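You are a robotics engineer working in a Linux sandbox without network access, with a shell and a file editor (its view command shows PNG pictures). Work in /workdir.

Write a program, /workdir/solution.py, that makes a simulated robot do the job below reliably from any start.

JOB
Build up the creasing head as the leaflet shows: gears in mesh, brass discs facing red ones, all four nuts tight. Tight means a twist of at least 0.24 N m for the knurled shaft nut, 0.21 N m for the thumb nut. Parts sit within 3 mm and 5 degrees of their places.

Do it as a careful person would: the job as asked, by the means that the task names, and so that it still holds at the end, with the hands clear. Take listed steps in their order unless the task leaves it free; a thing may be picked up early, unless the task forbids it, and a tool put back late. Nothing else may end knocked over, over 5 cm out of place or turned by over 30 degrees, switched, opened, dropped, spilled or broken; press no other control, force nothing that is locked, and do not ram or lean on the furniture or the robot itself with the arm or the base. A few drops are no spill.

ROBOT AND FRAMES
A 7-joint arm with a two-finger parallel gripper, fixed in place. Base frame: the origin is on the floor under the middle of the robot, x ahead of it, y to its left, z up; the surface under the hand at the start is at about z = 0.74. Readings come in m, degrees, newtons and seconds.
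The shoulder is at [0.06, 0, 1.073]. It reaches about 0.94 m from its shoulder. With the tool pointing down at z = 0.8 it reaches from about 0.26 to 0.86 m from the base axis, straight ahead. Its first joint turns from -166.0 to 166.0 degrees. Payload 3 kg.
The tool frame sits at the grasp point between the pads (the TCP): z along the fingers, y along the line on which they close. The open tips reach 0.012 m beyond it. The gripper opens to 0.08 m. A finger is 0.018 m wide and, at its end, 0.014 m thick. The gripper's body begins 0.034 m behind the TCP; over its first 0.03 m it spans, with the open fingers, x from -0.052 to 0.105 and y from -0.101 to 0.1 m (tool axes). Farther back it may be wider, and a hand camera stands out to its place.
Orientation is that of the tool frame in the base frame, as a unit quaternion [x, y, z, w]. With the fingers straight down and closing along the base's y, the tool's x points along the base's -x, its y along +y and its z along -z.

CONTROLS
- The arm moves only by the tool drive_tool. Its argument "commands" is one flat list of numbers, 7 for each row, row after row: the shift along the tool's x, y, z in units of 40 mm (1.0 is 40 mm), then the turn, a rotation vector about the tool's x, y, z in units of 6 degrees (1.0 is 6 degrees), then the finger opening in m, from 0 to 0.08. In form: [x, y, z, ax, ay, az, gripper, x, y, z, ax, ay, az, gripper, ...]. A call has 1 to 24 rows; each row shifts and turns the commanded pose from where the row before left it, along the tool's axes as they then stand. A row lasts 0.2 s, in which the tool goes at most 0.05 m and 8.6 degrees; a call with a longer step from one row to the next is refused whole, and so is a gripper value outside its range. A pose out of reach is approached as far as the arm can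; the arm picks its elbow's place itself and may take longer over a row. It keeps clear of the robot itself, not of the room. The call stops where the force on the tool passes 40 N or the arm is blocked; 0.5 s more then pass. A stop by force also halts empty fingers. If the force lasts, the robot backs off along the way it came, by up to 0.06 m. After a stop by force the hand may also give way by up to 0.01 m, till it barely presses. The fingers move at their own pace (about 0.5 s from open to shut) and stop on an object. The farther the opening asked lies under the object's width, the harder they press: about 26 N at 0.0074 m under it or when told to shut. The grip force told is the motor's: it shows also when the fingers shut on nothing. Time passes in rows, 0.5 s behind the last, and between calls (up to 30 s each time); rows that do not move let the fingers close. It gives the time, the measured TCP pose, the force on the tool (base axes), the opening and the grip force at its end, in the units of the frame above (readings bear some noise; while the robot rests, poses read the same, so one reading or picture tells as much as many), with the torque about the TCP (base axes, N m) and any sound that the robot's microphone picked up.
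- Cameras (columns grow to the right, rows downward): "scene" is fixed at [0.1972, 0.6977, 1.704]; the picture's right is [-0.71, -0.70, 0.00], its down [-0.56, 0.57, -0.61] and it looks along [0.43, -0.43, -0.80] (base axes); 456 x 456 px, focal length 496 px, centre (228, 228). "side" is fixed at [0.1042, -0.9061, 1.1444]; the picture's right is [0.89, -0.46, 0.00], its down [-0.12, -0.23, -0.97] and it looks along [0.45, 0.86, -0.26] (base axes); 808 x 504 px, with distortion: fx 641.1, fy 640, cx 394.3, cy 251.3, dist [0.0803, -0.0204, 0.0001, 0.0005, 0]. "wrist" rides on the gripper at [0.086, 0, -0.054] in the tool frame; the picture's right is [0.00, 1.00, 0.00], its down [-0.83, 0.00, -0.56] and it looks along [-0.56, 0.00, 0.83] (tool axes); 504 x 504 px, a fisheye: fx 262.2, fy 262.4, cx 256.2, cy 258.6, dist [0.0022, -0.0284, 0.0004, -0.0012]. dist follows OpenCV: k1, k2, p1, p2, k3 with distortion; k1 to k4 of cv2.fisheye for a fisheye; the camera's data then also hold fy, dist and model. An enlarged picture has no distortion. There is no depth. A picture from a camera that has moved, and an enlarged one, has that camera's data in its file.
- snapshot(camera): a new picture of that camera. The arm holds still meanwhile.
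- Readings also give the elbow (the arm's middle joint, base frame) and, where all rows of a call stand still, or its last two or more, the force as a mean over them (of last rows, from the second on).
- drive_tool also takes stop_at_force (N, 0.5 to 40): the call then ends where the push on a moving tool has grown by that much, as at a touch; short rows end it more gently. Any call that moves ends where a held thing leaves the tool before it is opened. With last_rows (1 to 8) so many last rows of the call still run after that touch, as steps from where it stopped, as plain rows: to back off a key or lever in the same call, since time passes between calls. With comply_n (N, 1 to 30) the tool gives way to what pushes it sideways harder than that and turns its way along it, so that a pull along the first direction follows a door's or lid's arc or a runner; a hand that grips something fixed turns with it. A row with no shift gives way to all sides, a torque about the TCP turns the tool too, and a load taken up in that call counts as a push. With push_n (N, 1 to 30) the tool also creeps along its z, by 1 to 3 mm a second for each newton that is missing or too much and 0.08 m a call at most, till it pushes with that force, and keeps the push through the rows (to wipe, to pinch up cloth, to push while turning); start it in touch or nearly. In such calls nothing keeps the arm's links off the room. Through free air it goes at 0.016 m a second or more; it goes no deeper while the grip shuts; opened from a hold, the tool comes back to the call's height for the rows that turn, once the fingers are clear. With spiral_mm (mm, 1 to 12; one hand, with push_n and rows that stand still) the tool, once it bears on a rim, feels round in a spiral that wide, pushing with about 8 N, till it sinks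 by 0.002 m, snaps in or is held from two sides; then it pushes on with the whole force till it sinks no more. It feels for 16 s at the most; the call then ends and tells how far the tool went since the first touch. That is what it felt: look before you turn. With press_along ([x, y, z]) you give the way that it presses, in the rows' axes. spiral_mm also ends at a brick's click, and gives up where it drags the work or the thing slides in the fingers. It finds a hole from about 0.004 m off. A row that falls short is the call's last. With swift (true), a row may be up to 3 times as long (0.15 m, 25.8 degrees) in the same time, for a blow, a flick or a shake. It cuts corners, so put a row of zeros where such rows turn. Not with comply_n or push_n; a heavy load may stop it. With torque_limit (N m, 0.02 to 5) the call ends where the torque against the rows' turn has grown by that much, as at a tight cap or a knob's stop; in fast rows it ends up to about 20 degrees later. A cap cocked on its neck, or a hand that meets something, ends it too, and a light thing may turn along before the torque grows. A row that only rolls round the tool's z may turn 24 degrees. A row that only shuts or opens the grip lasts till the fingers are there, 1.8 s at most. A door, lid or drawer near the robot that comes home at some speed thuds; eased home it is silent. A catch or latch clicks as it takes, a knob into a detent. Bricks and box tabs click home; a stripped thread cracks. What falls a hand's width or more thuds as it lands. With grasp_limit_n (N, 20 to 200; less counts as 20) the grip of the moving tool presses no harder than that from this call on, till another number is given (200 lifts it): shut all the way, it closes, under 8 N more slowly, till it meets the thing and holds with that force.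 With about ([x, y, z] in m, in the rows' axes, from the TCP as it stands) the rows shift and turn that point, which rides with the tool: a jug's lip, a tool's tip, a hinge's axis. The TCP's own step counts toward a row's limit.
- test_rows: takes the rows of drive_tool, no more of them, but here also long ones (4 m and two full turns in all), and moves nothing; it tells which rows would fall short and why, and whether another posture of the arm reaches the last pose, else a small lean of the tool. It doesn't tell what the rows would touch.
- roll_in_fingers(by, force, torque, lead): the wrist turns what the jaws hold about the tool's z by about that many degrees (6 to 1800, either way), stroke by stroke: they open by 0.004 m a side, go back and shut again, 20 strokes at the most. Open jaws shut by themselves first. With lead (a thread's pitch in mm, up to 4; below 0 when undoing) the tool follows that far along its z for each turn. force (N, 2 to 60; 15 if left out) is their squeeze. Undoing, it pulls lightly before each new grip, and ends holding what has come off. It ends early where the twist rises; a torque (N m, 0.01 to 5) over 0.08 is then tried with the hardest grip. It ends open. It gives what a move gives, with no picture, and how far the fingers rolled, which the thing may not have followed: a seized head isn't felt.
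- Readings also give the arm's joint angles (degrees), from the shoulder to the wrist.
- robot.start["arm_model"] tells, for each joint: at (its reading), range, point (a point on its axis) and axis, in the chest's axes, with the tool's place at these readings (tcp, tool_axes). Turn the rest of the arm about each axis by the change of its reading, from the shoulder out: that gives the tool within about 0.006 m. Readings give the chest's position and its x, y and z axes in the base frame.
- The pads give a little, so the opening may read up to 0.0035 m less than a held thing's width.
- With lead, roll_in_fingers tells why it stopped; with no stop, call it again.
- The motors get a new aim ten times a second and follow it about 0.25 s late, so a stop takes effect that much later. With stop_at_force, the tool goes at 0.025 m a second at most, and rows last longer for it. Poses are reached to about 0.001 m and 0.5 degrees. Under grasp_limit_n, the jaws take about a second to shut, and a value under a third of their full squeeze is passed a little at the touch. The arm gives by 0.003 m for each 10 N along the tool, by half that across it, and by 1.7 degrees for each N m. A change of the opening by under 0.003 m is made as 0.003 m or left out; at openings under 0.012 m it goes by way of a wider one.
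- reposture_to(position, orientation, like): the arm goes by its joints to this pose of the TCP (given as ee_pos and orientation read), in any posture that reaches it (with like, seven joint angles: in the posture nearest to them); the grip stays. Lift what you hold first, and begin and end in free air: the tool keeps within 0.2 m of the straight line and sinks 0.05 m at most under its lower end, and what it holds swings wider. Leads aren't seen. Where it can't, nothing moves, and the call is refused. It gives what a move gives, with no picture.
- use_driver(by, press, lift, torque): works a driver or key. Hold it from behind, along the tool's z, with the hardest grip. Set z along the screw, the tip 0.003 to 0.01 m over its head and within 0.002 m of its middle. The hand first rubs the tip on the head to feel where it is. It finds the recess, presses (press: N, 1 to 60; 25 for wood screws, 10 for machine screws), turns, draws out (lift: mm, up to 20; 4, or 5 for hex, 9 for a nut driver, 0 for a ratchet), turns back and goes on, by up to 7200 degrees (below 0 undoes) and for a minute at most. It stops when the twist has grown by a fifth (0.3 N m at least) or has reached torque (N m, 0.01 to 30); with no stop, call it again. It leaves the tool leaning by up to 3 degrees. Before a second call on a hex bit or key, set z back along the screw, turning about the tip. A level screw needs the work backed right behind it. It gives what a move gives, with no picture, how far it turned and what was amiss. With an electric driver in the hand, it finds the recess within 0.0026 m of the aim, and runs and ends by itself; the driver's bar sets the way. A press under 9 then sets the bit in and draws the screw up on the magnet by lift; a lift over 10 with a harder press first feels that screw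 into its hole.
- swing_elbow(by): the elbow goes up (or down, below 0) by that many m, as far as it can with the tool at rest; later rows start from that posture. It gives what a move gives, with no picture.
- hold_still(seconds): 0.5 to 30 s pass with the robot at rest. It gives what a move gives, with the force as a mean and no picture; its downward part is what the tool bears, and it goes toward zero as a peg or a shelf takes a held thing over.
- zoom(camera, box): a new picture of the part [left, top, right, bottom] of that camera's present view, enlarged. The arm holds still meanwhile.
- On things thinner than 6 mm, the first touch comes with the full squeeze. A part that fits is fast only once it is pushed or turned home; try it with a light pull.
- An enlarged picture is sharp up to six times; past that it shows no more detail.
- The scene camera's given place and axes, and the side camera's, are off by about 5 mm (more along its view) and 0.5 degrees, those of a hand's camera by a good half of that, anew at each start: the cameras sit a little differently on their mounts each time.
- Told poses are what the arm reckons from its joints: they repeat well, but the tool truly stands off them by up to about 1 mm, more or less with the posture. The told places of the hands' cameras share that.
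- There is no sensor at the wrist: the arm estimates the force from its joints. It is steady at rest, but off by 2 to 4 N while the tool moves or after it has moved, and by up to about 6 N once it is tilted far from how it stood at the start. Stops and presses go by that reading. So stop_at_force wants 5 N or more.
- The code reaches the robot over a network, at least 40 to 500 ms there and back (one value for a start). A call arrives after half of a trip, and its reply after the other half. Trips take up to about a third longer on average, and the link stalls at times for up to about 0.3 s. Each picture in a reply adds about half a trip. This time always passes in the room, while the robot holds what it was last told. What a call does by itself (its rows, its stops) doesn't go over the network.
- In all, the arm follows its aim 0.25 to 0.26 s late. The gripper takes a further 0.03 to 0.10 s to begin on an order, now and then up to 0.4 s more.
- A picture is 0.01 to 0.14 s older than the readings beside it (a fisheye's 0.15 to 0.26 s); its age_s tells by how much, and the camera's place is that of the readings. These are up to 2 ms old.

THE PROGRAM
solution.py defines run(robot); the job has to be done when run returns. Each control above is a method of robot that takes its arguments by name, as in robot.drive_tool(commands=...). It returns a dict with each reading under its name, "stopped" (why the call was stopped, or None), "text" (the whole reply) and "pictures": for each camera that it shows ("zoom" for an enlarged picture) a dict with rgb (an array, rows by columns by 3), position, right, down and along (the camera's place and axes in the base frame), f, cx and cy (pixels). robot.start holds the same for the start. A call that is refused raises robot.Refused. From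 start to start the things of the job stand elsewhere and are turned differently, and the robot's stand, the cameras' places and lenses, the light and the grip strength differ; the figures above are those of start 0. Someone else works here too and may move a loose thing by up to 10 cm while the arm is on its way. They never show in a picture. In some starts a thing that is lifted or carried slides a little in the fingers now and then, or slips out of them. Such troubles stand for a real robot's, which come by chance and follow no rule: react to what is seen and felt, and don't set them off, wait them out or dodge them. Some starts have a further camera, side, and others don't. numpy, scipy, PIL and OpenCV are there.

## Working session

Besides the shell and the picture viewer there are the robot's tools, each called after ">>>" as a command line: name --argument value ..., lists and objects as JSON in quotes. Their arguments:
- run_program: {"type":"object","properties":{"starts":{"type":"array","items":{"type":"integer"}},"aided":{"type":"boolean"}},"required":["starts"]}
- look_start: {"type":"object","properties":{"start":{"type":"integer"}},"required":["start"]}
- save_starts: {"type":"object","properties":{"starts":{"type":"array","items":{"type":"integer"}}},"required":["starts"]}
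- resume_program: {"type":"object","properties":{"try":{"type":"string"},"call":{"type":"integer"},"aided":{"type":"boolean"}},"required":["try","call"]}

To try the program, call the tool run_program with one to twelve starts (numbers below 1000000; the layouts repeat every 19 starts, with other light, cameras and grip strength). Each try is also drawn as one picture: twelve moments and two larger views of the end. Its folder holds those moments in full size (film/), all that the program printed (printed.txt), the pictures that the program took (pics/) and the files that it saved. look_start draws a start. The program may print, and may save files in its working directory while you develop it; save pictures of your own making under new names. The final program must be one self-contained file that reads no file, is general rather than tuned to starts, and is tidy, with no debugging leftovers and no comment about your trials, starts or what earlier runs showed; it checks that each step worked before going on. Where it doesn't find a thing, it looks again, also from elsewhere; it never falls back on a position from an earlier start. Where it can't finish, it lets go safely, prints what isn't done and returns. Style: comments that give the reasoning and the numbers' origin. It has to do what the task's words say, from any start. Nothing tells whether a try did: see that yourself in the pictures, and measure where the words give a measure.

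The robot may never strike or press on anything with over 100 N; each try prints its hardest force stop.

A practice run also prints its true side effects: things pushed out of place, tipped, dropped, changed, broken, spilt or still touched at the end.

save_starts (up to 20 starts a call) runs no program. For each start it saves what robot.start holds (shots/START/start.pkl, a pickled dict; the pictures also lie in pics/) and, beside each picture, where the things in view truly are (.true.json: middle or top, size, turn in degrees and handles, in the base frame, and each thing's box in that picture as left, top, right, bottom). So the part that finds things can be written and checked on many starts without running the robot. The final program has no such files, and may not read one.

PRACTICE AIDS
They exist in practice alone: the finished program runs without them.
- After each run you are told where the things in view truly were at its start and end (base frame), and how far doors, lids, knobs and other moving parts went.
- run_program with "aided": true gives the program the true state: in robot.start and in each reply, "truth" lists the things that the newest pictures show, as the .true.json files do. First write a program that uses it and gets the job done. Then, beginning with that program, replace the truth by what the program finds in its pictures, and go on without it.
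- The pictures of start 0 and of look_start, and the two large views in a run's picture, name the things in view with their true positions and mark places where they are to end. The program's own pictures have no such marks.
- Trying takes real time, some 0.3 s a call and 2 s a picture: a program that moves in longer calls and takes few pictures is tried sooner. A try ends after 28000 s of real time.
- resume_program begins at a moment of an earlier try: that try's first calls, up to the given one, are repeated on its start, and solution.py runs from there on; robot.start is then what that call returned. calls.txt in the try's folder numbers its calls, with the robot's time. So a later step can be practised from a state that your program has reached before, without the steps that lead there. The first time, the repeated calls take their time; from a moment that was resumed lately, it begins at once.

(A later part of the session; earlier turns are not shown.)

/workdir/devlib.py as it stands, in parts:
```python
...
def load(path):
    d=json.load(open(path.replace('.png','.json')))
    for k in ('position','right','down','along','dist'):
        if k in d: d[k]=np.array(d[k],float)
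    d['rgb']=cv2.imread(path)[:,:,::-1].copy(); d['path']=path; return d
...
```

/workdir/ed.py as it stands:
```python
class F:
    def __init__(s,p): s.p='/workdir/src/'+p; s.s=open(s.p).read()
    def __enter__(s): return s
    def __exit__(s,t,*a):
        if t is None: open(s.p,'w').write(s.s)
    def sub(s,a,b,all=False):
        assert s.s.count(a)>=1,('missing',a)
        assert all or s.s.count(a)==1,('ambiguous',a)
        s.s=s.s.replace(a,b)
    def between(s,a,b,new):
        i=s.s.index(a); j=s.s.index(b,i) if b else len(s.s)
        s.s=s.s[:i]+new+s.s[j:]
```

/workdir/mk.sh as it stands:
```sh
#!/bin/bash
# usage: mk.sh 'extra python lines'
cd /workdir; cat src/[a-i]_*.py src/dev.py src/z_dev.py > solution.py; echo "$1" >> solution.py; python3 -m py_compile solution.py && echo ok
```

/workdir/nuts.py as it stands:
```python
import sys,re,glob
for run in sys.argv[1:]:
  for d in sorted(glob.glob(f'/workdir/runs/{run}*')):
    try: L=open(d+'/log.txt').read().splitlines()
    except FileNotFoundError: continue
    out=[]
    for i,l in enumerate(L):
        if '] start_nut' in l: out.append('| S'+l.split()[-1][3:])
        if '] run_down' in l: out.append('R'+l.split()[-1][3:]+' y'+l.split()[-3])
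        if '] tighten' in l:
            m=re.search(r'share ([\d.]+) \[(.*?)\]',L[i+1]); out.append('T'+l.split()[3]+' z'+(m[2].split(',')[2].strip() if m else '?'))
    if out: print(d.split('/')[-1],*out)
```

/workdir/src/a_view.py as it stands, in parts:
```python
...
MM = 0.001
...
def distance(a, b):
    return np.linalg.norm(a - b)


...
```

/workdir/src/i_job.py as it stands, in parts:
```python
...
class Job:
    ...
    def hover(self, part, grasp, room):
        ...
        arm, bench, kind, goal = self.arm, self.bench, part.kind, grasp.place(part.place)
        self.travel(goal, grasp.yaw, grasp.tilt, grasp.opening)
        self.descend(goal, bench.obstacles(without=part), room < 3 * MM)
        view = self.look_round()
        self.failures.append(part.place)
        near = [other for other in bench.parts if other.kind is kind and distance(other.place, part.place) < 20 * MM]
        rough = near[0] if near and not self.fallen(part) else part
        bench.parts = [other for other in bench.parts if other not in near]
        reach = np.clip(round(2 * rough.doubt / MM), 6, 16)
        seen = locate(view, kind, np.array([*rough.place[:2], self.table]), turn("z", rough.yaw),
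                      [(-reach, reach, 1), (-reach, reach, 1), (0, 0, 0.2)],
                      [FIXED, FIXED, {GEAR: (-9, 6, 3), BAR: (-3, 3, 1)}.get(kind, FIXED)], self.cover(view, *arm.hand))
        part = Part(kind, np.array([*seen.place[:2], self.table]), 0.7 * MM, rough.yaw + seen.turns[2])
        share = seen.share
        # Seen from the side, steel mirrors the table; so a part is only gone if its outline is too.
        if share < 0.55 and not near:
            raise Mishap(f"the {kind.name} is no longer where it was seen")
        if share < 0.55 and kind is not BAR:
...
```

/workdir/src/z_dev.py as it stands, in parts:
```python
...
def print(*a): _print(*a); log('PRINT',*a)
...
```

View /workdir/v/a.png

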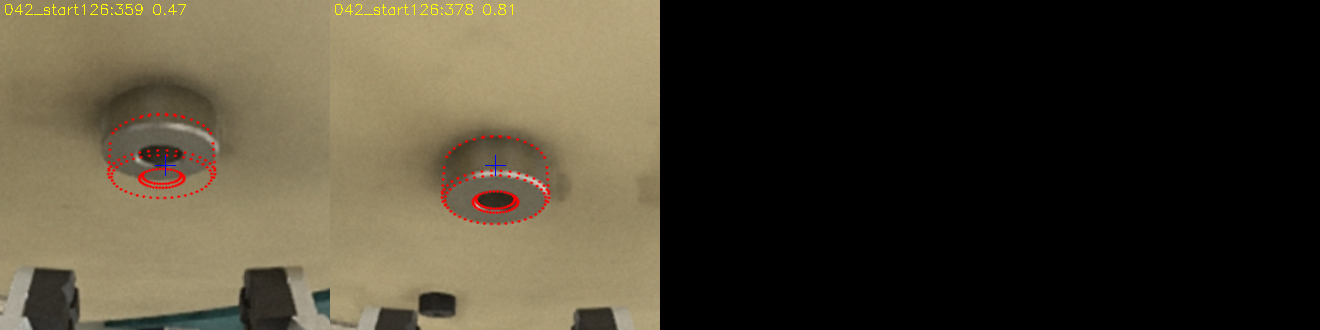

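```bash
cd /workdir; python3 - <<'E'
from ed import F
with F('i_job.py') as f:
    f.sub("        reach = np.clip(round(2 * rough.doubt / MM), 6, 16)\n",
          "        reach = np.clip(round(max(2 * rough.doubt, distance(rough.place, part.place)) / MM), 6, 18)\n")
E
sed -n '/def hover/,/return part/p' src/i_job.py; ./mk.sh ''; awk 'length>120' src/[a-i]_*.py
```

```text
    def hover(self, part, grasp, room):
        """Brings the hand over the part, and looks where and how it now lies."""
        arm, bench, kind, goal = self.arm, self.bench, part.kind, grasp.place(part.place)
        self.travel(goal, grasp.yaw, grasp.tilt, grasp.opening)
        self.descend(goal, bench.obstacles(without=part), room < 3 * MM)
        view = self.look_round()
        self.failures.append(part.place)
        near = [other for other in bench.parts if other.kind is kind and distance(other.place, part.place) < 20 * MM]
        rough = near[0] if near and not self.fallen(part) else part
        bench.parts = [other for other in bench.parts if other not in near]
        reach = np.clip(round(max(2 * rough.doubt, distance(rough.place, part.place)) / MM), 6, 18)
        seen = locate(view, kind, np.array([*rough.place[:2], self.table]), turn("z", rough.yaw),
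                      [(-reach, reach, 1), (-reach, reach, 1), (0, 0, 0.2)],
                      [FIXED, FIXED, {GEAR: (-9, 6, 3), BAR: (-3, 3, 1)}.get(kind, FIXED)], self.cover(view, *arm.hand))
        part = Part(kind, np.array([*seen.place[:2], self.table]), 0.7 * MM, rough.yaw + seen.turns[2])
        share = seen.share
        # Seen from the side, steel mirrors the table; so a part is only gone if its outline is too.
        if share < 0.55 and not near:
            raise Mishap(f"the {kind.name} is no longer where it was seen")
        if share < 0.55 and kind is not BAR:
            middle = rough.place + rough.height / 2 * UP
            other, better = self.make_out(view, kind, middle, rough.axis * self.fallen(rough))
            if better > max(share + 0.1, 0.5):
                part, share = other, better
            elif self.fallen(rough):
                part, share = rough, SURE       # it has been made out before, from a better side
        if share < SURE:
            raise Mishap(f"the {kind.name} cannot be made out from close by")
        self.failures.pop()
        bench.parts.append(part)
        return part
ok
```

```bash
cd /workdir; ./mk.sh "RESUME='/workdir/runs/038_start128/state18.pkl'; LAST=19
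def HOOK(job):
    job.arm.take_reading(); job.arm.opening=OPEN; job.bench.parts=[p for p in job.bench.parts if p.kind is not SHAFT_NUT]; job.dropped,job.left_at=SHAFT_NUT,job.arm.place"; grep -n " 49[1-4] \|^49[1-4]" runs/038_start128/calls.txt | cut -c1-160
```

```text
ok
491:491 789.0 s drive_tool
492:492 790.9 s drive_tool
493:493 792.1 s drive_tool
494:494 794.5 s drive_tool
```

>>> resume_program --try "038_start128" --call 493

```text
start 128: the program ran to its end; ended at 963 s after 86 calls; force stops 0; side effects: none; picture: runs/043_start128/film.png
truly, at the start (base frame, m): drive gear middle [0.585, 0.331, 0.746], turned 103.0 degrees; short blue spacer middle [0.428, -0.017, 0.746], turned -178.0 degrees; brass creasing disc middle [0.751, 0.093, 0.747], turned -128.0 degrees; long yellow spacer middle [0.9, -0.163, 0.754], turned 28.0 degrees; brass creasing disc middle [0.752, 0.386, 0.747], turned 116.0 degrees; medium green spacer middle [0.586, -0.194, 0.75], turned 49.0 degrees; brass creasing disc middle [0.608, 0.486, 0.747], turned -155.0 degrees; drive gear middle [0.44, 0.436, 0.746], turned -172.0 degrees; short blue spacer middle [0.53, -0.271, 0.746], turned 63.0 degrees; red grooved disc middle [0.755, -0.254, 0.747], turned 179.0 degrees; long yellow spacer middle [0.774, 0.482, 0.754], turned 80.0 degrees; red grooved disc middle [0.387, 0.119, 0.747], turned -115.0 degrees; medium green spacer middle [0.663, 0.351, 0.75], turned -100.0 degrees; red grooved disc middle [0.427, -0.102, 0.747], turned 71.0 degrees; bridge bar middle [0.419, 0.314, 0.746], turned 12.0 degrees; knurled shaft nut middle [0.549, 0.094, 0.747], turned -94.0 degrees
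truly, at the end (base frame, m): drive gear middle [0.66, 0.125, 0.766], turned 89.0 degrees; short blue spacer middle [0.66, 0.125, 0.778], turned -177.0 degrees; brass creasing disc middle [0.66, 0.175, 0.867], turned -128.0 degrees; long yellow spacer middle [0.66, 0.175, 0.812], turned 19.0 degrees; brass creasing disc middle [0.66, 0.175, 0.833], turned 117.0 degrees; medium green spacer middle [0.66, 0.175, 0.85], turned 56.0 degrees; brass creasing disc middle [0.66, 0.174, 0.791], turned -158.0 degrees; drive gear middle [0.66, 0.175, 0.766], turned -170.0 degrees; short blue spacer middle [0.66, 0.175, 0.778], turned 77.0 degrees; red grooved disc middle [0.66, 0.125, 0.867], turned 171.0 degrees; long yellow spacer middle [0.66, 0.125, 0.812], turned 74.0 degrees; red grooved disc middle [0.66, 0.125, 0.791], turned -121.0 degrees; medium green spacer middle [0.66, 0.125, 0.85], turned -79.0 degrees; red grooved disc middle [0.66, 0.125, 0.833], turned 72.0 degrees; bridge bar middle [0.419, 0.314, 0.746], turned 12.0 degrees; knurled shaft nut middle [0.66, 0.125, 0.881], turned -29.0 degrees
Trying again: the thread did not take the shaft nut, so it has been turned over.
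done 19 sim 963s real 270s
```

```bash
cd /workdir; grep -v "get_at\|draw_in" runs/043_start128/log.txt | cut -c1-130 | head -60; ./mk.sh ''
```

```text
[472 792s] == 18 start the shaft nut by the yellow label
[475 794s]   FALLEN shaft nut share 0.39 [-173.5, 16.7, 0.0] yaw 14 lean 90 1s
[478 803s]   FALLEN shaft nut share 0.76 [-173.7, 17.0, 0.0] yaw 15 lean 90 1s
[478 803s] search shaft nut 1 True
[478 803s] choose shaft nut at [-173.7, 17.0] doubt 1.5 yaw 15 tilt -22 op 50 lift 0 aside 0 swing 64 room 5.0
[481 814s]    hover shaft nut share 0.36 [-3.1, -0.7, 0.0] [-0.0, -0.0]
[481 814s]   FALLEN shaft nut share 0.73 [-174.7, 16.7, 0.0] yaw -164 lean 90 1s
[485 826s]    hover shaft nut share 0.25 [4.7, -2.3, -0.0] [-0.0, -0.0]
[485 826s]   FALLEN shaft nut share 0.73 [-173.9, 16.8, 0.0] yaw 15 lean 90 1s
[488 834s] take width 0.0335 grip 28.7 z 0.756 F [0.5, -0.1, 1.2] swivel 1
[494 846s] set_down [-175.0, 80.0] z 0.7553
[494 846s] choose shaft nut at [-175.0, 80.0] doubt 8.0 yaw 90 tilt 0 op 50 lift 0 aside 0 swing 0 room 5.0
[498 852s]    hover shaft nut share 0.69 [0.8, -3.2, 0.0] [-0.0, 0.0]
[501 858s] take width 0.0335 grip 28.9 z 0.7533 F [0.2, -0.1, 0.4] swivel 4
[504 862s]    inspect shaft nut share 0.72 [-1.3, 0.1, 0.9] [0.1, 0.0]
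[518 888s] set_down [-235.0, 305.0] z 0.7527
[522 899s]    hover shaft nut share 0.75 [-2.1, -3.2, 0.2] [-0.0, 0.0]
[525 905s] take width 0.0329 grip 29.5 z 0.7564 F [1.5, -0.1, -0.4] swivel -4
[529 913s] let_go z 0.7612 yaw 51.3
[535 925s] let_go z 0.7662 yaw 51.3
[535 925s] turn_over at [-236.1, 303.6] yaw 51
[535 925s] PRINT Trying again: the thread did not take the shaft nut, so it has been turned over.
[538 928s] choose shaft nut at [-237.9, 305.4] doubt 1.9 yaw 90 tilt 0 op 50 lift 0 aside 0 swing 0 room 5.0
[541 933s]    hover shaft nut share 0.70 [0.0, -4.2, 0.0] [-0.0, 0.0]
[544 940s] take width 0.0335 grip 28.8 z 0.753 F [0.1, -0.8, -0.3] swivel 8
[547 944s]    inspect shaft nut share 0.72 [-0.5, 0.1, 1.4] [0.0, 0.0]
[556 960s] let_go z 0.8968 yaw 40.0
[556 960s] start_nut underside 0.1443
ok
```

>>> run_program --starts '[133,134,135,136,137,138,139,140,141,142,143,144]'

```text
start 133: the program ran to its end; ended at 1481 s after 1044 calls; force stops 0; side effects: none; picture: runs/044_start133/film.png
truly, at the start (base frame, m): drive gear middle [0.447, 0.356, 0.746], turned 47.0 degrees; short blue spacer middle [0.628, -0.255, 0.746], turned -30.0 degrees; brass creasing disc middle [0.493, 0.491, 0.747], turned -161.0 degrees; long yellow spacer middle [0.598, -0.153, 0.754], turned -48.0 degrees; brass creasing disc middle [0.633, 0.392, 0.747], turned -79.0 degrees; medium green spacer middle [0.56, -0.229, 0.75], turned -115.0 degrees; brass creasing disc middle [0.645, 0.288, 0.747], turned 107.0 degrees; drive gear middle [0.584, 0.173, 0.746], turned 38.0 degrees; short blue spacer middle [0.793, -0.018, 0.746], turned -140.0 degrees; red grooved disc middle [0.737, 0.089, 0.747], turned -109.0 degrees; long yellow spacer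 middle [0.685, -0.098, 0.754], turned 12.0 degrees; red grooved disc middle [0.873, 0.054, 0.747], turned -152.0 degrees; medium green spacer middle [0.734, 0.386, 0.75], turned -113.0 degrees; red grooved disc middle [0.843, -0.097, 0.747], turned 29.0 degrees; bridge bar middle [0.471, 0.045, 0.746], turned -4.0 degrees; knurled shaft nut middle [0.81, -0.331, 0.747], turned 18.0 degrees
truly, at the end (base frame, m): drive gear middle [0.66, 0.075, 0.766], turned 38.0 degrees; short blue spacer middle [0.66, 0.025, 0.778], turned -33.0 degrees; brass creasing disc middle [0.66, 0.075, 0.867], turned -169.0 degrees; long yellow spacer middle [0.66, 0.025, 0.812], turned -62.0 degrees; brass creasing disc middle [0.66, 0.075, 0.833], turned -86.0 degrees; medium green spacer middle [0.66, 0.025, 0.85], turned -124.0 degrees; brass creasing disc middle [0.66, 0.075, 0.791], turned 99.0 degrees; drive gear middle [0.66, 0.025, 0.766], turned 6.0 degrees; short blue spacer middle [0.66, 0.075, 0.778], turned -141.0 degrees; red grooved disc middle [0.66, 0.025, 0.867], turned -116.0 degrees; long yellow spacer middle [0.66, 0.075, 0.812], turned 36.0 degrees; red grooved disc middle [0.66, 0.025, 0.833], turned -161.0 degrees; medium green spacer middle [0.66, 0.075, 0.85], turned -119.0 degrees; red grooved disc middle [0.66, 0.025, 0.791], turned 26.0 degrees; bridge bar middle [0.66, 0.05, 0.905], turned 90.0 degrees; knurled shaft nut middle [0.66, 0.075, 0.881], turned 34.0 degrees
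Trying again: the drive gear is no longer where it was seen.
done 25 sim 1481s real 2180s

start 134: the program ran to its end; ended at 1398 s after 887 calls; force stops 0; side effects: none; picture: runs/044_start134/film.png
truly, at the start (base frame, m): drive gear middle [0.739, 0.246, 0.746], turned 169.0 degrees; short blue spacer middle [0.683, -0.176, 0.746], turned -97.0 degrees; brass creasing disc middle [0.784, 0.119, 0.747], turned -132.0 degrees; long yellow spacer middle [0.841, -0.031, 0.754], turned -84.0 degrees; brass creasing disc middle [0.575, 0.298, 0.747], turned -147.0 degrees; medium green spacer middle [0.809, 0.044, 0.75], turned 171.0 degrees; brass creasing disc middle [0.614, 0.128, 0.747], turned -146.0 degrees; drive gear middle [0.51, 0.154, 0.746], turned -99.0 degrees; short blue spacer middle [0.799, -0.19, 0.746], turned 101.0 degrees; red grooved disc middle [0.863, -0.226, 0.747], turned -85.0 degrees; long yellow spacer middle [0.543, 0.465, 0.754], turned -124.0 degrees; red grooved disc middle [0.459, -0.287, 0.747], turned -21.0 degrees; medium green spacer middle [0.741, 0.38, 0.75], turned 135.0 degrees; red grooved disc middle [0.571, -0.075, 0.747], turned 51.0 degrees; bridge bar middle [0.488, 0.036, 0.746], turned -173.0 degrees; knurled shaft nut middle [0.401, -0.133, 0.747], turned -40.0 degrees
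truly, at the end (base frame, m): drive gear middle [0.71, 0.025, 0.766], turned 179.0 degrees; short blue spacer middle [0.71, -0.025, 0.778], turned -97.0 degrees; brass creasing disc middle [0.71, 0.025, 0.867], turned -141.0 degrees; long yellow spacer middle [0.71, -0.025, 0.812], turned -64.0 degrees; brass creasing disc middle [0.71, 0.025, 0.833], turned -144.0 degrees; medium green spacer middle [0.71, 0.025, 0.85], turned 159.0 degrees; brass creasing disc middle [0.71, 0.025, 0.791], turned -156.0 degrees; drive gear middle [0.71, -0.025, 0.766], turned -119.0 degrees; short blue spacer middle [0.71, 0.025, 0.778], turned 109.0 degrees; red grooved disc middle [0.71, -0.025, 0.867], turned -91.0 degrees; long yellow spacer middle [0.71, 0.025, 0.812], turned -119.0 degrees; red grooved disc middle [0.71, -0.025, 0.833], turned -22.0 degrees; medium green spacer middle [0.71, -0.025, 0.85], turned 129.0 degrees; red grooved disc middle [0.71, -0.025, 0.791], turned 38.0 degrees; bridge bar middle [0.71, 0.0, 0.905], turned -90.0 degrees; knurled shaft nut middle [0.71, -0.025, 0.881], turned -33.0 degrees
Trying again: the red disc slipped out of the fingers.
Trying again: the shaft nut is no longer where it was seen.
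done 25 sim 1398s real 2084s

start 135: the program ran to its end; ended at 1765 s after 966 calls; force stops 1, the hardest at 40 N; side effects: none; picture: runs/044_start135/film.png
truly, at the start (base frame, m): drive gear middle [0.453, 0.247, 0.746], turned -174.0 degrees; short blue spacer middle [0.82, -0.321, 0.746], turned 29.0 degrees; brass creasing disc middle [0.753, -0.176, 0.747], turned 118.0 degrees; long yellow spacer middle [0.582, -0.234, 0.754], turned 172.0 degrees; brass creasing disc middle [0.642, 0.121, 0.747], turned 115.0 degrees; medium green spacer middle [0.741, -0.533, 0.75], turned 77.0 degrees; brass creasing disc middle [0.385, 0.154, 0.747], turned -23.0 degrees; drive gear middle [0.502, -0.031, 0.746], turned 147.0 degrees; short blue spacer middle [0.456, -0.29, 0.746], turned -96.0 degrees; red grooved disc middle [0.551, -0.336, 0.747], turned -133.0 degrees; long yellow spacer middle [0.779, -0.009, 0.754], turned 36.0 degrees; red grooved disc middle [0.663, -0.509, 0.747], turned 125.0 degrees; medium green spacer middle [0.559, 0.134, 0.75], turned -85.0 degrees; red grooved disc middle [0.41, -0.629, 0.747], turned 157.0 degrees; bridge bar middle [0.442, -0.175, 0.746], turned -27.0 degrees; knurled shaft nut middle [0.846, -0.243, 0.747], turned 174.0 degrees
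truly, at the end (base frame, m): drive gear middle [0.66, -0.175, 0.766], turned -169.0 degrees; short blue spacer middle [0.66, -0.175, 0.778], turned 4.0 degrees; brass creasing disc middle [0.66, -0.175, 0.867], turned 103.0 degrees; long yellow spacer middle [0.66, -0.175, 0.812], turned 172.0 degrees; brass creasing disc middle [0.66, -0.175, 0.791], turned 117.0 degrees; medium green spacer middle [0.66, -0.175, 0.85], turned 64.0 degrees; brass creasing disc middle [0.66, -0.175, 0.833], turned -31.0 degrees; drive gear middle [0.66, -0.225, 0.766], turned 139.0 degrees; short blue spacer middle [0.66, -0.225, 0.778], turned -101.0 degrees; red grooved disc middle [0.66, -0.225, 0.791], turned -124.0 degrees; long yellow spacer middle [0.66, -0.225, 0.812], turned 15.0 degrees; red grooved disc middle [0.66, -0.225, 0.833], turned 118.0 degrees; medium green spacer middle [0.66, -0.225, 0.85], turned -86.0 degrees; red grooved disc middle [0.66, -0.225, 0.867], turned 153.0 degrees; bridge bar middle [0.66, -0.2, 0.905], turned 90.0 degrees; knurled shaft nut middle [0.66, -0.175, 0.881], turned -163.0 degrees
Trying again: the arm's way was not free.
Trying again: the fingers did not get round the medium green spacer.
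done 25 sim 1765s real 2602s

start 136: the program ran to its end; ended at 1460 s after 904 calls; force stops 0; side effects: none; picture: runs/044_start136/film.png
truly, at the start (base frame, m): drive gear middle [0.538, 0.327, 0.746], turned -125.0 degrees; short blue spacer middle [0.867, -0.227, 0.746], turned 5.0 degrees; brass creasing disc middle [0.711, 0.327, 0.747], turned -129.0 degrees; long yellow spacer middle [0.594, -0.087, 0.754], turned 65.0 degrees; brass creasing disc middle [0.552, 0.226, 0.747], turned -8.0 degrees; medium green spacer middle [0.623, -0.303, 0.75], turned -132.0 degrees; brass creasing disc middle [0.502, 0.547, 0.747], turned 66.0 degrees; drive gear middle [0.544, 0.463, 0.746], turned 26.0 degrees; short blue spacer middle [0.551, 0.136, 0.746], turned 34.0 degrees; red grooved disc middle [0.56, 0.057, 0.747], turned -174.0 degrees; long yellow spacer middle [0.746, 0.072, 0.754], turned -163.0 degrees; red grooved disc middle [0.839, 0.078, 0.747], turned -73.0 degrees; medium green spacer middle [0.646, 0.596, 0.75], turned -78.0 degrees; red grooved disc middle [0.416, -0.116, 0.747], turned -6.0 degrees; bridge bar middle [0.451, 0.037, 0.746], turned 79.0 degrees; knurled shaft nut middle [0.657, -0.17, 0.747], turned 110.0 degrees
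truly, at the end (base frame, m): drive gear middle [0.66, 0.125, 0.766], turned -130.0 degrees; short blue spacer middle [0.66, 0.175, 0.778], turned -23.0 degrees; brass creasing disc middle [0.66, 0.175, 0.867], turned -139.0 degrees; long yellow spacer middle [0.66, 0.125, 0.812], turned 62.0 degrees; brass creasing disc middle [0.66, 0.175, 0.791], turned -47.0 degrees; medium green spacer middle [0.66, 0.125, 0.85], turned -139.0 degrees; brass creasing disc middle [0.66, 0.175, 0.833], turned 60.0 degrees; drive gear middle [0.66, 0.175, 0.766], turned 30.0 degrees; short blue spacer middle [0.66, 0.125, 0.778], turned 70.0 degrees; red grooved disc middle [0.66, 0.125, 0.791], turned -141.0 degrees; long yellow spacer middle [0.66, 0.175, 0.812], turned -172.0 degrees; red grooved disc middle [0.66, 0.125, 0.833], turned -70.0 degrees; medium green spacer middle [0.66, 0.175, 0.85], turned -87.0 degrees; red grooved disc middle [0.66, 0.125, 0.867], turned -12.0 degrees; bridge bar middle [0.661, 0.15, 0.905], turned 90.0 degrees; knurled shaft nut middle [0.66, 0.125, 0.881], turned 119.0 degrees
done 25 sim 1460s real 2174s

start 137: the program ran to its end; ended at 1544 s after 908 calls; force stops 0; side effects: none; picture: runs/044_start137/film.png
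truly, at the start (base frame, m): drive gear middle [0.521, 0.318, 0.746], turned -94.0 degrees; short blue spacer middle [0.54, -0.305, 0.746], turned -95.0 degrees; brass creasing disc middle [0.64, 0.444, 0.747], turned 157.0 degrees; long yellow spacer middle [0.593, 0.055, 0.754], turned -169.0 degrees; brass creasing disc middle [0.722, 0.289, 0.747], turned 168.0 degrees; medium green spacer middle [0.387, -0.347, 0.75], turned 96.0 degrees; brass creasing disc middle [0.61, 0.322, 0.747], turned -121.0 degrees; drive gear middle [0.379, 0.326, 0.746], turned -79.0 degrees; short blue spacer middle [0.777, -0.069, 0.746], turned 10.0 degrees; red grooved disc middle [0.821, -0.247, 0.747], turned 96.0 degrees; long yellow spacer middle [0.751, 0.367, 0.754], turned 4.0 degrees; red grooved disc middle [0.398, -0.217, 0.747], turned 56.0 degrees; medium green spacer middle [0.712, 0.476, 0.75], turned -109.0 degrees; red grooved disc middle [0.687, -0.305, 0.747], turned -81.0 degrees; bridge bar middle [0.521, 0.064, 0.746], turned 97.0 degrees; knurled shaft nut middle [0.728, -0.003, 0.747], turned 171.0 degrees
truly, at the end (base frame, m): drive gear middle [0.66, 0.025, 0.766], turned -119.0 degrees; short blue spacer middle [0.66, 0.024, 0.778], turned -96.0 degrees; brass creasing disc middle [0.66, 0.075, 0.867], turned 151.0 degrees; long yellow spacer middle [0.66, 0.075, 0.812], turned -178.0 degrees; brass creasing disc middle [0.66, 0.075, 0.833], turned 164.0 degrees; medium green spacer middle [0.66, 0.024, 0.85], turned 91.0 degrees; brass creasing disc middle [0.66, 0.075, 0.791], turned -141.0 degrees; drive gear middle [0.66, 0.075, 0.766], turned -55.0 degrees; short blue spacer middle [0.66, 0.075, 0.778], turned 9.0 degrees; red grooved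 disc middle [0.66, 0.025, 0.867], turned 90.0 degrees; long yellow spacer middle [0.66, 0.025, 0.812], turned 44.0 degrees; red grooved disc middle [0.66, 0.025, 0.791], turned 53.0 degrees; medium green spacer middle [0.66, 0.075, 0.85], turned -111.0 degrees; red grooved disc middle [0.66, 0.025, 0.833], turned -86.0 degrees; bridge bar middle [0.66, 0.05, 0.905], turned 90.0 degrees; knurled shaft nut middle [0.66, 0.075, 0.881], turned 177.0 degrees
done 25 sim 1544s real 2196s

start 138: the program ran to its end; ended at 1439 s after 947 calls; force stops 0; side effects: none; picture: runs/044_start138/film.png
truly, at the start (base frame, m): drive gear middle [0.496, 0.221, 0.746], turned -43.0 degrees; short blue spacer middle [0.613, -0.273, 0.746], turned -51.0 degrees; brass creasing disc middle [0.729, 0.385, 0.747], turned 44.0 degrees; long yellow spacer middle [0.474, 0.133, 0.754], turned 111.0 degrees; brass creasing disc middle [0.621, 0.453, 0.747], turned 81.0 degrees; medium green spacer middle [0.498, 0.053, 0.75], turned 121.0 degrees; brass creasing disc middle [0.524, 0.507, 0.747], turned -155.0 degrees; drive gear middle [0.638, 0.26, 0.746], turned -83.0 degrees; short blue spacer middle [0.747, -0.034, 0.746], turned 87.0 degrees; red grooved disc middle [0.717, -0.272, 0.747], turned 138.0 degrees; long yellow spacer middle [0.797, 0.195, 0.754], turned -75.0 degrees; red grooved disc middle [0.557, -0.39, 0.747], turned 142.0 degrees; medium green spacer middle [0.716, 0.488, 0.75], turned -176.0 degrees; red grooved disc middle [0.659, -0.126, 0.747], turned 12.0 degrees; bridge bar middle [0.639, 0.093, 0.746], turned -93.0 degrees; knurled shaft nut middle [0.895, -0.209, 0.747], turned -88.0 degrees
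truly, at the end (base frame, m): drive gear middle [0.71, 0.125, 0.766], turned -53.0 degrees; short blue spacer middle [0.71, 0.075, 0.778], turned -42.0 degrees; brass creasing disc middle [0.71, 0.125, 0.791], turned 47.0 degrees; long yellow spacer middle [0.71, 0.075, 0.812], turned 106.0 degrees; brass creasing disc middle [0.71, 0.125, 0.833], turned 71.0 degrees; medium green spacer middle [0.71, 0.075, 0.85], turned 116.0 degrees; brass creasing disc middle [0.71, 0.125, 0.867], turned -166.0 degrees; drive gear middle [0.71, 0.075, 0.766], turned -85.0 degrees; short blue spacer middle [0.71, 0.125, 0.778], turned 72.0 degrees; red grooved disc middle [0.71, 0.075, 0.833], turned 135.0 degrees; long yellow spacer middle [0.71, 0.125, 0.812], turned -65.0 degrees; red grooved disc middle [0.71, 0.074, 0.867], turned 138.0 degrees; medium green spacer middle [0.71, 0.125, 0.85], turned 162.0 degrees; red grooved disc middle [0.71, 0.075, 0.791], turned -5.0 degrees; bridge bar middle [0.71, 0.1, 0.905], turned 90.0 degrees; knurled shaft nut middle [0.71, 0.125, 0.881], turned -65.0 degrees
Trying again: the drive gear slipped out of the fingers.
Trying again: the short blue spacer is no longer where it was seen.
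Trying again: the long yellow spacer slipped out of the fingers.
Trying again: the medium green spacer slipped out of the fingers.
Trying again: the bridge bar slipped out of the fingers.
done 25 sim 1439s real 2130s

start 139: the program ran to its end; ended at 1605 s after 952 calls; force stops 0; side effects: none; picture: runs/044_start139/film.png
truly, at the start (base frame, m): drive gear middle [0.503, -0.004, 0.746], turned 13.0 degrees; short blue spacer middle [0.474, -0.124, 0.746], turned -159.0 degrees; brass creasing disc middle [0.673, 0.223, 0.747], turned 17.0 degrees; long yellow spacer middle [0.459, -0.335, 0.754], turned -140.0 degrees; brass creasing disc middle [0.641, 0.494, 0.747], turned 45.0 degrees; medium green spacer middle [0.857, -0.104, 0.75], turned 138.0 degrees; brass creasing disc middle [0.618, 0.35, 0.747], turned 84.0 degrees; drive gear middle [0.559, 0.184, 0.746], turned -102.0 degrees; short blue spacer middle [0.797, -0.1, 0.746], turned 118.0 degrees; red grooved disc middle [0.801, -0.028, 0.747], turned 91.0 degrees; long yellow spacer middle [0.815, 0.426, 0.754], turned -178.0 degrees; red grooved disc middle [0.705, -0.27, 0.747], turned 88.0 degrees; medium green spacer middle [0.777, 0.144, 0.75], turned -136.0 degrees; red grooved disc middle [0.594, -0.409, 0.747], turned -154.0 degrees; bridge bar middle [0.604, 0.024, 0.746], turned -81.0 degrees; knurled shaft nut middle [0.647, -0.175, 0.747], turned -38.0 degrees
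truly, at the end (base frame, m): drive gear middle [0.71, -0.025, 0.766], turned 14.0 degrees; short blue spacer middle [0.71, -0.026, 0.778], turned -161.0 degrees; brass creasing disc middle [0.71, 0.025, 0.791], turned 16.0 degrees; long yellow spacer middle [0.71, -0.025, 0.812], turned -131.0 degrees; brass creasing disc middle [0.71, 0.025, 0.867], turned 40.0 degrees; medium green spacer middle [0.71, 0.025, 0.85], turned 134.0 degrees; brass creasing disc middle [0.71, 0.025, 0.833], turned 80.0 degrees; drive gear middle [0.71, 0.025, 0.766], turned -114.0 degrees; short blue spacer middle [0.71, 0.025, 0.778], turned 108.0 degrees; red grooved disc middle [0.71, -0.025, 0.867], turned 86.0 degrees; long yellow spacer middle [0.71, 0.025, 0.812], turned -164.0 degrees; red grooved disc middle [0.71, -0.025, 0.791], turned 87.0 degrees; medium green spacer middle [0.71, -0.025, 0.85], turned -141.0 degrees; red grooved disc middle [0.71, -0.025, 0.833], turned -158.0 degrees; bridge bar middle [0.71, -0.001, 0.905], turned -90.0 degrees; knurled shaft nut middle [0.71, -0.025, 0.881], turned -22.0 degrees
done 25 sim 1605s real 2208s

start 140: the program ran to its end; ended at 1301 s after 923 calls; force stops 0; side effects: none; picture: runs/044_start140/film.png
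truly, at the start (base frame, m): drive gear middle [0.519, 0.346, 0.746], turned -38.0 degrees; short blue spacer middle [0.704, -0.283, 0.746], turned 88.0 degrees; brass creasing disc middle [0.746, 0.251, 0.747], turned 36.0 degrees; long yellow spacer middle [0.768, 0.185, 0.754], turned 2.0 degrees; brass creasing disc middle [0.551, 0.465, 0.747], turned -136.0 degrees; medium green spacer middle [0.425, -0.177, 0.75], turned -126.0 degrees; brass creasing disc middle [0.573, 0.197, 0.747], turned -35.0 degrees; drive gear middle [0.729, 0.541, 0.746], turned 158.0 degrees; short blue spacer middle [0.696, -0.126, 0.746], turned -81.0 degrees; red grooved disc middle [0.547, -0.145, 0.747], turned 59.0 degrees; long yellow spacer middle [0.745, 0.341, 0.754], turned 93.0 degrees; red grooved disc middle [0.571, -0.228, 0.747], turned 41.0 degrees; medium green spacer middle [0.679, 0.282, 0.75], turned -113.0 degrees; red grooved disc middle [0.815, -0.206, 0.747], turned -71.0 degrees; bridge bar middle [0.489, -0.03, 0.746], turned -29.0 degrees; knurled shaft nut middle [0.749, -0.124, 0.747], turned 82.0 degrees
truly, at the end (base frame, m): drive gear middle [0.66, 0.025, 0.766], turned -40.0 degrees; short blue spacer middle [0.66, 0.025, 0.778], turned 102.0 degrees; brass creasing disc middle [0.66, 0.075, 0.833], turned 31.0 degrees; long yellow spacer middle [0.66, 0.075, 0.812], turned -1.0 degrees; brass creasing disc middle [0.66, 0.075, 0.867], turned -146.0 degrees; medium green spacer middle [0.66, 0.075, 0.85], turned -127.0 degrees; brass creasing disc middle [0.66, 0.075, 0.791], turned -29.0 degrees; drive gear middle [0.66, 0.075, 0.766], turned 172.0 degrees; short blue spacer middle [0.66, 0.075, 0.778], turned -95.0 degrees; red grooved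 disc middle [0.66, 0.025, 0.791], turned 57.0 degrees; long yellow spacer middle [0.66, 0.025, 0.812], turned 91.0 degrees; red grooved disc middle [0.66, 0.025, 0.833], turned 40.0 degrees; medium green spacer middle [0.66, 0.025, 0.85], turned -116.0 degrees; red grooved disc middle [0.66, 0.025, 0.867], turned -77.0 degrees; bridge bar middle [0.66, 0.05, 0.905], turned 90.0 degrees; knurled shaft nut middle [0.66, 0.075, 0.881], turned 109.0 degrees
done 25 sim 1300s real 2038s

start 141: the program ran to its end; ended at 1381 s after 922 calls; force stops 1, the hardest at 40 N; side effects: none; picture: runs/044_start141/film.png
truly, at the start (base frame, m): drive gear middle [0.824, 0.152, 0.746], turned -37.0 degrees; short blue spacer middle [0.55, -0.235, 0.746], turned -11.0 degrees; brass creasing disc middle [0.623, 0.472, 0.747], turned -93.0 degrees; long yellow spacer middle [0.675, -0.238, 0.754], turned 111.0 degrees; brass creasing disc middle [0.357, 0.31, 0.747], turned 102.0 degrees; medium green spacer middle [0.586, 0.128, 0.75], turned 134.0 degrees; brass creasing disc middle [0.41, 0.544, 0.747], turned 121.0 degrees; drive gear middle [0.571, 0.374, 0.746], turned -138.0 degrees; short blue spacer middle [0.916, -0.012, 0.746], turned 88.0 degrees; red grooved disc middle [0.556, -0.344, 0.747], turned 150.0 degrees; long yellow spacer middle [0.772, 0.275, 0.754], turned 168.0 degrees; red grooved disc middle [0.475, -0.218, 0.747], turned 34.0 degrees; medium green spacer middle [0.746, 0.519, 0.75], turned 140.0 degrees; red grooved disc middle [0.704, -0.107, 0.747], turned 30.0 degrees; bridge bar middle [0.49, 0.041, 0.746], turned 83.0 degrees; knurled shaft nut middle [0.631, -0.07, 0.747], turned 79.0 degrees
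truly, at the end (base frame, m): drive gear middle [0.66, 0.175, 0.766], turned -37.0 degrees; short blue spacer middle [0.66, 0.125, 0.778], turned -13.0 degrees; brass creasing disc middle [0.66, 0.175, 0.833], turned -96.0 degrees; long yellow spacer middle [0.66, 0.125, 0.812], turned 94.0 degrees; brass creasing disc middle [0.66, 0.175, 0.791], turned 86.0 degrees; medium green spacer middle [0.66, 0.175, 0.85], turned 131.0 degrees; brass creasing disc middle [0.66, 0.175, 0.867], turned 121.0 degrees; drive gear middle [0.66, 0.125, 0.766], turned -155.0 degrees; short blue spacer middle [0.66, 0.175, 0.778], turned 60.0 degrees; red grooved disc middle [0.66, 0.125, 0.867], turned 131.0 degrees; long yellow spacer middle [0.66, 0.175, 0.812], turned 180.0 degrees; red grooved disc middle [0.66, 0.125, 0.833], turned 27.0 degrees; medium green spacer middle [0.66, 0.125, 0.85], turned 115.0 degrees; red grooved disc middle [0.66, 0.125, 0.791], turned 25.0 degrees; bridge bar middle [0.66, 0.15, 0.905], turned 90.0 degrees; knurled shaft nut middle [0.66, 0.175, 0.881], turned 97.0 degrees
Trying again: the fingers did not get round the thumb nut.
done 25 sim 1381s real 2069s

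start 142: the program ran to its end; ended at 1437 s after 910 calls; force stops 0; side effects: none; picture: runs/044_start142/film.png
truly, at the start (base frame, m): drive gear middle [0.39, 0.315, 0.746], turned 41.0 degrees; short blue spacer middle [0.549, -0.097, 0.746], turned 70.0 degrees; brass creasing disc middle [0.774, 0.471, 0.747], turned 150.0 degrees; long yellow spacer middle [0.591, 0.018, 0.754], turned 153.0 degrees; brass creasing disc middle [0.662, 0.419, 0.747], turned -57.0 degrees; medium green spacer middle [0.655, -0.09, 0.75], turned 147.0 degrees; brass creasing disc middle [0.57, 0.524, 0.747], turned -175.0 degrees; drive gear middle [0.814, 0.238, 0.746], turned -47.0 degrees; short blue spacer middle [0.861, -0.225, 0.746], turned -74.0 degrees; red grooved disc middle [0.663, -0.342, 0.747], turned -143.0 degrees; long yellow spacer middle [0.519, 0.322, 0.754], turned -109.0 degrees; red grooved disc middle [0.534, -0.21, 0.747], turned 87.0 degrees; medium green spacer middle [0.788, 0.15, 0.75], turned -21.0 degrees; red grooved disc middle [0.759, -0.089, 0.747], turned -116.0 degrees; bridge bar middle [0.509, 0.097, 0.746], turned -172.0 degrees; knurled shaft nut middle [0.854, -0.053, 0.747], turned -114.0 degrees
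truly, at the end (base frame, m): drive gear middle [0.71, 0.075, 0.766], turned 41.0 degrees; short blue spacer middle [0.71, 0.075, 0.778], turned 50.0 degrees; brass creasing disc middle [0.71, 0.125, 0.867], turned 142.0 degrees; long yellow spacer middle [0.71, 0.075, 0.812], turned 145.0 degrees; brass creasing disc middle [0.71, 0.125, 0.791], turned -75.0 degrees; medium green spacer middle [0.71, 0.075, 0.85], turned 144.0 degrees; brass creasing disc middle [0.71, 0.125, 0.833], turned 179.0 degrees; drive gear middle [0.71, 0.125, 0.766], turned -52.0 degrees; short blue spacer middle [0.71, 0.125, 0.778], turned -63.0 degrees; red grooved disc middle [0.71, 0.075, 0.833], turned -153.0 degrees; long yellow spacer middle [0.71, 0.125, 0.812], turned -120.0 degrees; red grooved disc middle [0.71, 0.075, 0.791], turned 65.0 degrees; medium green spacer middle [0.71, 0.125, 0.85], turned -17.0 degrees; red grooved disc middle [0.71, 0.075, 0.867], turned -127.0 degrees; bridge bar middle [0.71, 0.1, 0.905], turned -90.0 degrees; knurled shaft nut middle [0.71, 0.125, 0.881], turned -95.0 degrees
done 25 sim 1437s real 1988s

start 143: the program ran to its end; ended at 1368 s after 908 calls; force stops 0; side effects: none; picture: runs/044_start143/film.png
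truly, at the start (base frame, m): drive gear middle [0.713, 0.367, 0.746], turned 153.0 degrees; short blue spacer middle [0.561, -0.289, 0.746], turned 105.0 degrees; brass creasing disc middle [0.637, 0.088, 0.747], turned -82.0 degrees; long yellow spacer middle [0.722, -0.251, 0.754], turned -134.0 degrees; brass creasing disc middle [0.431, 0.166, 0.747], turned -43.0 degrees; medium green spacer middle [0.573, -0.346, 0.75], turned -14.0 degrees; brass creasing disc middle [0.822, 0.102, 0.747], turned -145.0 degrees; drive gear middle [0.6, -0.113, 0.746], turned 64.0 degrees; short blue spacer middle [0.746, -0.512, 0.746], turned -76.0 degrees; red grooved disc middle [0.657, -0.394, 0.747], turned -111.0 degrees; long yellow spacer middle [0.747, 0.144, 0.754], turned 64.0 degrees; red grooved disc middle [0.854, -0.162, 0.747], turned 67.0 degrees; medium green spacer middle [0.842, 0.361, 0.75], turned 10.0 degrees; red grooved disc middle [0.64, -0.25, 0.747], turned -18.0 degrees; bridge bar middle [0.498, -0.133, 0.746], turned 84.0 degrees; knurled shaft nut middle [0.82, -0.25, 0.747], turned -94.0 degrees
truly, at the end (base frame, m): drive gear middle [0.71, -0.075, 0.766], turned 147.0 degrees; short blue spacer middle [0.71, -0.125, 0.778], turned 111.0 degrees; brass creasing disc middle [0.71, -0.075, 0.791], turned -89.0 degrees; long yellow spacer middle [0.71, -0.075, 0.812], turned -122.0 degrees; brass creasing disc middle [0.71, -0.075, 0.867], turned -53.0 degrees; medium green spacer middle [0.71, -0.125, 0.85], turned -19.0 degrees; brass creasing disc middle [0.71, -0.075, 0.833], turned -153.0 degrees; drive gear middle [0.71, -0.125, 0.766], turned 96.0 degrees; short blue spacer middle [0.71, -0.075, 0.778], turned -80.0 degrees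; red grooved disc middle [0.71, -0.125, 0.833], turned -115.0 degrees; long yellow spacer middle [0.71, -0.125, 0.812], turned 59.0 degrees; red grooved disc middle [0.71, -0.125, 0.867], turned 52.0 degrees; medium green spacer middle [0.71, -0.075, 0.85], turned 7.0 degrees; red grooved disc middle [0.71, -0.125, 0.791], turned -5.0 degrees; bridge bar middle [0.71, -0.101, 0.905], turned -90.0 degrees; knurled shaft nut middle [0.71, -0.075, 0.881], turned -71.0 degrees
Trying again: the bridge bar slipped out of the fingers.
done 25 sim 1368s real 2020s

start 144: the program ran to its end; ended at 1347 s after 902 calls; force stops 0; side effects: none; picture: runs/044_start144/film.png
truly, at the start (base frame, m): drive gear middle [0.539, 0.106, 0.746], turned 174.0 degrees; short blue spacer middle [0.766, -0.5, 0.746], turned -10.0 degrees; brass creasing disc middle [0.777, 0.399, 0.747], turned 28.0 degrees; long yellow spacer middle [0.652, -0.206, 0.754], turned 126.0 degrees; brass creasing disc middle [0.756, 0.268, 0.747], turned -87.0 degrees; medium green spacer middle [0.577, -0.355, 0.75], turned 87.0 degrees; brass creasing disc middle [0.621, 0.381, 0.747], turned -152.0 degrees; drive gear middle [0.423, -0.019, 0.746], turned -121.0 degrees; short blue spacer middle [0.689, -0.456, 0.746], turned -31.0 degrees; red grooved disc middle [0.783, -0.015, 0.747], turned -127.0 degrees; long yellow spacer middle [0.584, -0.001, 0.754], turned 151.0 degrees; red grooved disc middle [0.767, -0.121, 0.747], turned -18.0 degrees; medium green spacer middle [0.785, 0.122, 0.75], turned 145.0 degrees; red grooved disc middle [0.421, -0.392, 0.747], turned 165.0 degrees; bridge bar middle [0.517, -0.156, 0.746], turned 94.0 degrees; knurled shaft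 nut middle [0.444, -0.223, 0.747], turned 147.0 degrees
truly, at the end (base frame, m): drive gear middle [0.66, -0.025, 0.766], turned 169.0 degrees; short blue spacer middle [0.66, -0.025, 0.778], turned 19.0 degrees; brass creasing disc middle [0.66, -0.025, 0.867], turned 2.0 degrees; long yellow spacer middle [0.66, -0.025, 0.812], turned 153.0 degrees; brass creasing disc middle [0.66, -0.025, 0.791], turned -84.0 degrees; medium green spacer middle [0.66, -0.025, 0.85], turned 75.0 degrees; brass creasing disc middle [0.66, -0.025, 0.833], turned -163.0 degrees; drive gear middle [0.66, -0.075, 0.766], turned -109.0 degrees; short blue spacer middle [0.66, -0.075, 0.778], turned -53.0 degrees; red grooved disc middle [0.66, -0.075, 0.867], turned -135.0 degrees; long yellow spacer middle [0.66, -0.075, 0.812], turned -140.0 degrees; red grooved disc middle [0.66, -0.075, 0.833], turned -26.0 degrees; medium green spacer middle [0.66, -0.075, 0.85], turned 84.0 degrees; red grooved disc middle [0.66, -0.075, 0.791], turned 164.0 degrees; bridge bar middle [0.66, -0.05, 0.905], turned 90.0 degrees; knurled shaft nut middle [0.66, -0.075, 0.881], turned 168.0 degrees
Trying again: the brass disc slipped out of the fingers.
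done 25 sim 1347s real 2075s
```

```bash
cd /workdir; python3 nuts.py 044; for s in 135 141; do echo "--- $s"; python3 - <<E
import pickle
for n,name,kw,rec,last in pickle.load(open('runs/044_start$s/trace.pkl','rb')):
    st=rec.get('stopped')
    if st and 'stop_at_force' not in kw and 'torque_limit' not in kw: print(n,name,st[:150],rec['ee_pos'],rec['contact_force'])
E
grep -B7 -A3 "PRINT" runs/044_start$s/log.txt | cut -c1-140; done
```

```text
044_start133 | S441 R334 y66 T0.73 z0.1 | S440 R333 y88 T0.65 z-0.3 | S778 R720 y101 T0.00 z1.1 R711 y16 T0.00 z0.5 R705 y104 T0.00 z-0.0 R699 y145 T0.71 z? | S779 R696 y36 T0.75 z0.1
044_start134 | S439 R336 y54 T0.62 z-0.4 | S441 R334 y44 T0.46 z-0.0 | S777 R702 y108 T0.61 z-0.2 | S777 R702 y128 T0.55 z-0.3
044_start135 | S444 R337 y67 T0.39 z0.1 | S442 R340 y49 T0.23 z-0.2 R333 y114 T0.41 z0.0 | S773 R699 y113 T0.35 z-0.5 | S779 R704 y130 T0.37 z-0.2
044_start136 | S444 R337 y58 T0.59 z0.2 | S442 R335 y41 T0.61 z0.0 | S774 R691 y-10 T0.60 z0.1 | S778 R704 y160 T0.44 z0.2
044_start137 | S443 R341 y46 T0.44 z0.1 | S444 R342 y52 T0.46 z-0.2 | S779 R705 y126 T0.47 z0.0 | S776 R702 y149 T0.50 z0.1
044_start138 | S441 R339 y55 T0.48 z0.1 | S444 R337 y96 T0.45 z0.0 | S777 R703 y122 T0.59 z-0.2 | S777 R711 y-57 T0.52 z0.3
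044_start139 | S443 R336 y97 T0.36 z-0.1 | S442 R335 y116 T0.44 z-0.2 | S778 R696 y43 T0.30 z-0.2 | S777 R703 y112 T0.46 z-0.2
044_start140 | S440 R333 y51 T0.53 z0.1 | S446 R348 y70 T0.00 z0.2 R338 y81 T0.56 z-0.2 | S778 R704 y-15 T0.57 z0.1 | S777 R703 y-21 T0.50 z0.0
044_start141 | S446 R344 y41 T0.58 z? | S445 R343 y61 T0.65 z-0.5 | S780 R706 y136 T0.58 z-0.4 | S775 R701 y170 T0.59 z-0.0
044_start142 | S441 R339 y57 T0.60 z-0.3 | S440 R338 y52 T0.66 z-0.1 | S777 R703 y126 T0.65 z? | S777 R702 y143 T0.55 z-0.1
044_start143 | S440 R338 y72 T0.49 z? | S442 R340 y64 T0.32 z-0.1 | S776 R702 y110 T0.39 z0.2 | S772 R698 y110 T0.36 z-0.1
044_start144 | S446 R344 y61 T0.44 z-0.1 | S441 R334 y101 T0.52 z0.2 | S778 R704 y76 T0.51 z? | S777 R702 y139 T0.46 z0.3
--- 135
263 drive_tool stopped in row 1: the force on the tool passed its limit at 40 N (the readings are from after the stop); the commanded pose is now the measured one [0.5157, -0.523, 0.7532] [-1.0, 0.3, 0.9]
[236 519s]    hover medium green spacer share 0.60 [0.2, -0.3, -0.0] [0.0, 0.0]
[239 527s] draw_in z 0.017 reach 0.865
[239 527s] take width 0.0269 grip 23.3 z 0.7561 F [-1.2, 0.7, 0.9] swivel -3
[239 527s] get_at medium green spacer yaw 128 tilt 40 op 44 lift 0 aside 0 swing 0 room 5.0
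[247 546s] set_down [-145.0, -325.0] z 0.7565
[247 546s] choose medium green spacer at [-145.0, -325.0] doubt 8.0 yaw 90 tilt 0 op 44 lift 0 aside 0 swing 0 room 5.0
[250 551s] lift_elbow -30.3 -> -14.9 moved [0.1, 0.6, 41.0]
[251 553s] PRINT Trying again: the arm's way was not free.
[253 554s] choose medium green spacer at [-145.1, -323.8] doubt 2.9 yaw 90 tilt 0 op 44 lift 0 aside 0 swing 0 room 5.0
[255 558s] lift_elbow -13.0 -> -13.0 moved [-0.4, 1.0, 3.0]
[260 570s]    hover medium green spacer share 0.72 [0.2, -1.9, 0.1] [0.0, 0.0]
[264 579s] PRINT Trying again: the fingers did not get round the medium green spacer.
[267 582s] choose medium green spacer at [-145.4, -323.0] doubt 0.7 yaw 90 tilt 0 op 44 lift 0 aside 0 swing 0 room 5.0
[268 589s] lift_elbow 30.0 -> 0.0 moved [0.2, 0.2, -0.4]
[271 593s]    hover medium green spacer share 0.73 [0.6, -0.9, -0.1] [-0.0, 0.0]
--- 141
694 drive_tool stopped in row 1: the force on the tool passed its limit at 40 N (the readings are from after the stop); the commanded pose is now the measured one [0.5151, -0.1163, 0.7523] [1.1, -0.1, 1.0]
[678 1036s]    hover thumb nut share 0.71 [2.6, 0.7, 0.0] [0.0, 0.0]
[681 1042s] draw_in z 0.016 reach 0.693
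[681 1042s] take width 0.0265 grip 44.7 z 0.7548 F [0.3, 0.1, 2.4] swivel 1
[681 1042s] get_at thumb nut yaw 165 tilt -12 op 44 lift 0 aside 0 swing 0 room 4.0
[687 1054s] set_down [-145.0, -265.0] z 0.7539
[687 1054s] choose thumb nut at [-145.0, -265.0] doubt 8.0 yaw 90 tilt 0 op 44 lift 0 aside 0 swing 0 room 5.0
[691 1060s]    hover thumb nut share 0.73 [0.2, -2.5, 0.0] [-0.0, 0.0]
[695 1067s] PRINT Trying again: the fingers did not get round the thumb nut.
[698 1070s] choose thumb nut at [-143.3, -265.8] doubt 0.7 yaw 90 tilt 0 op 44 lift 0 aside 0 swing 0 room 5.0
[701 1074s]    hover thumb nut share 0.71 [-1.1, -0.5, 0.0] [0.0, -0.0]
[704 1081s] draw_in z 0.015 reach 0.469
```

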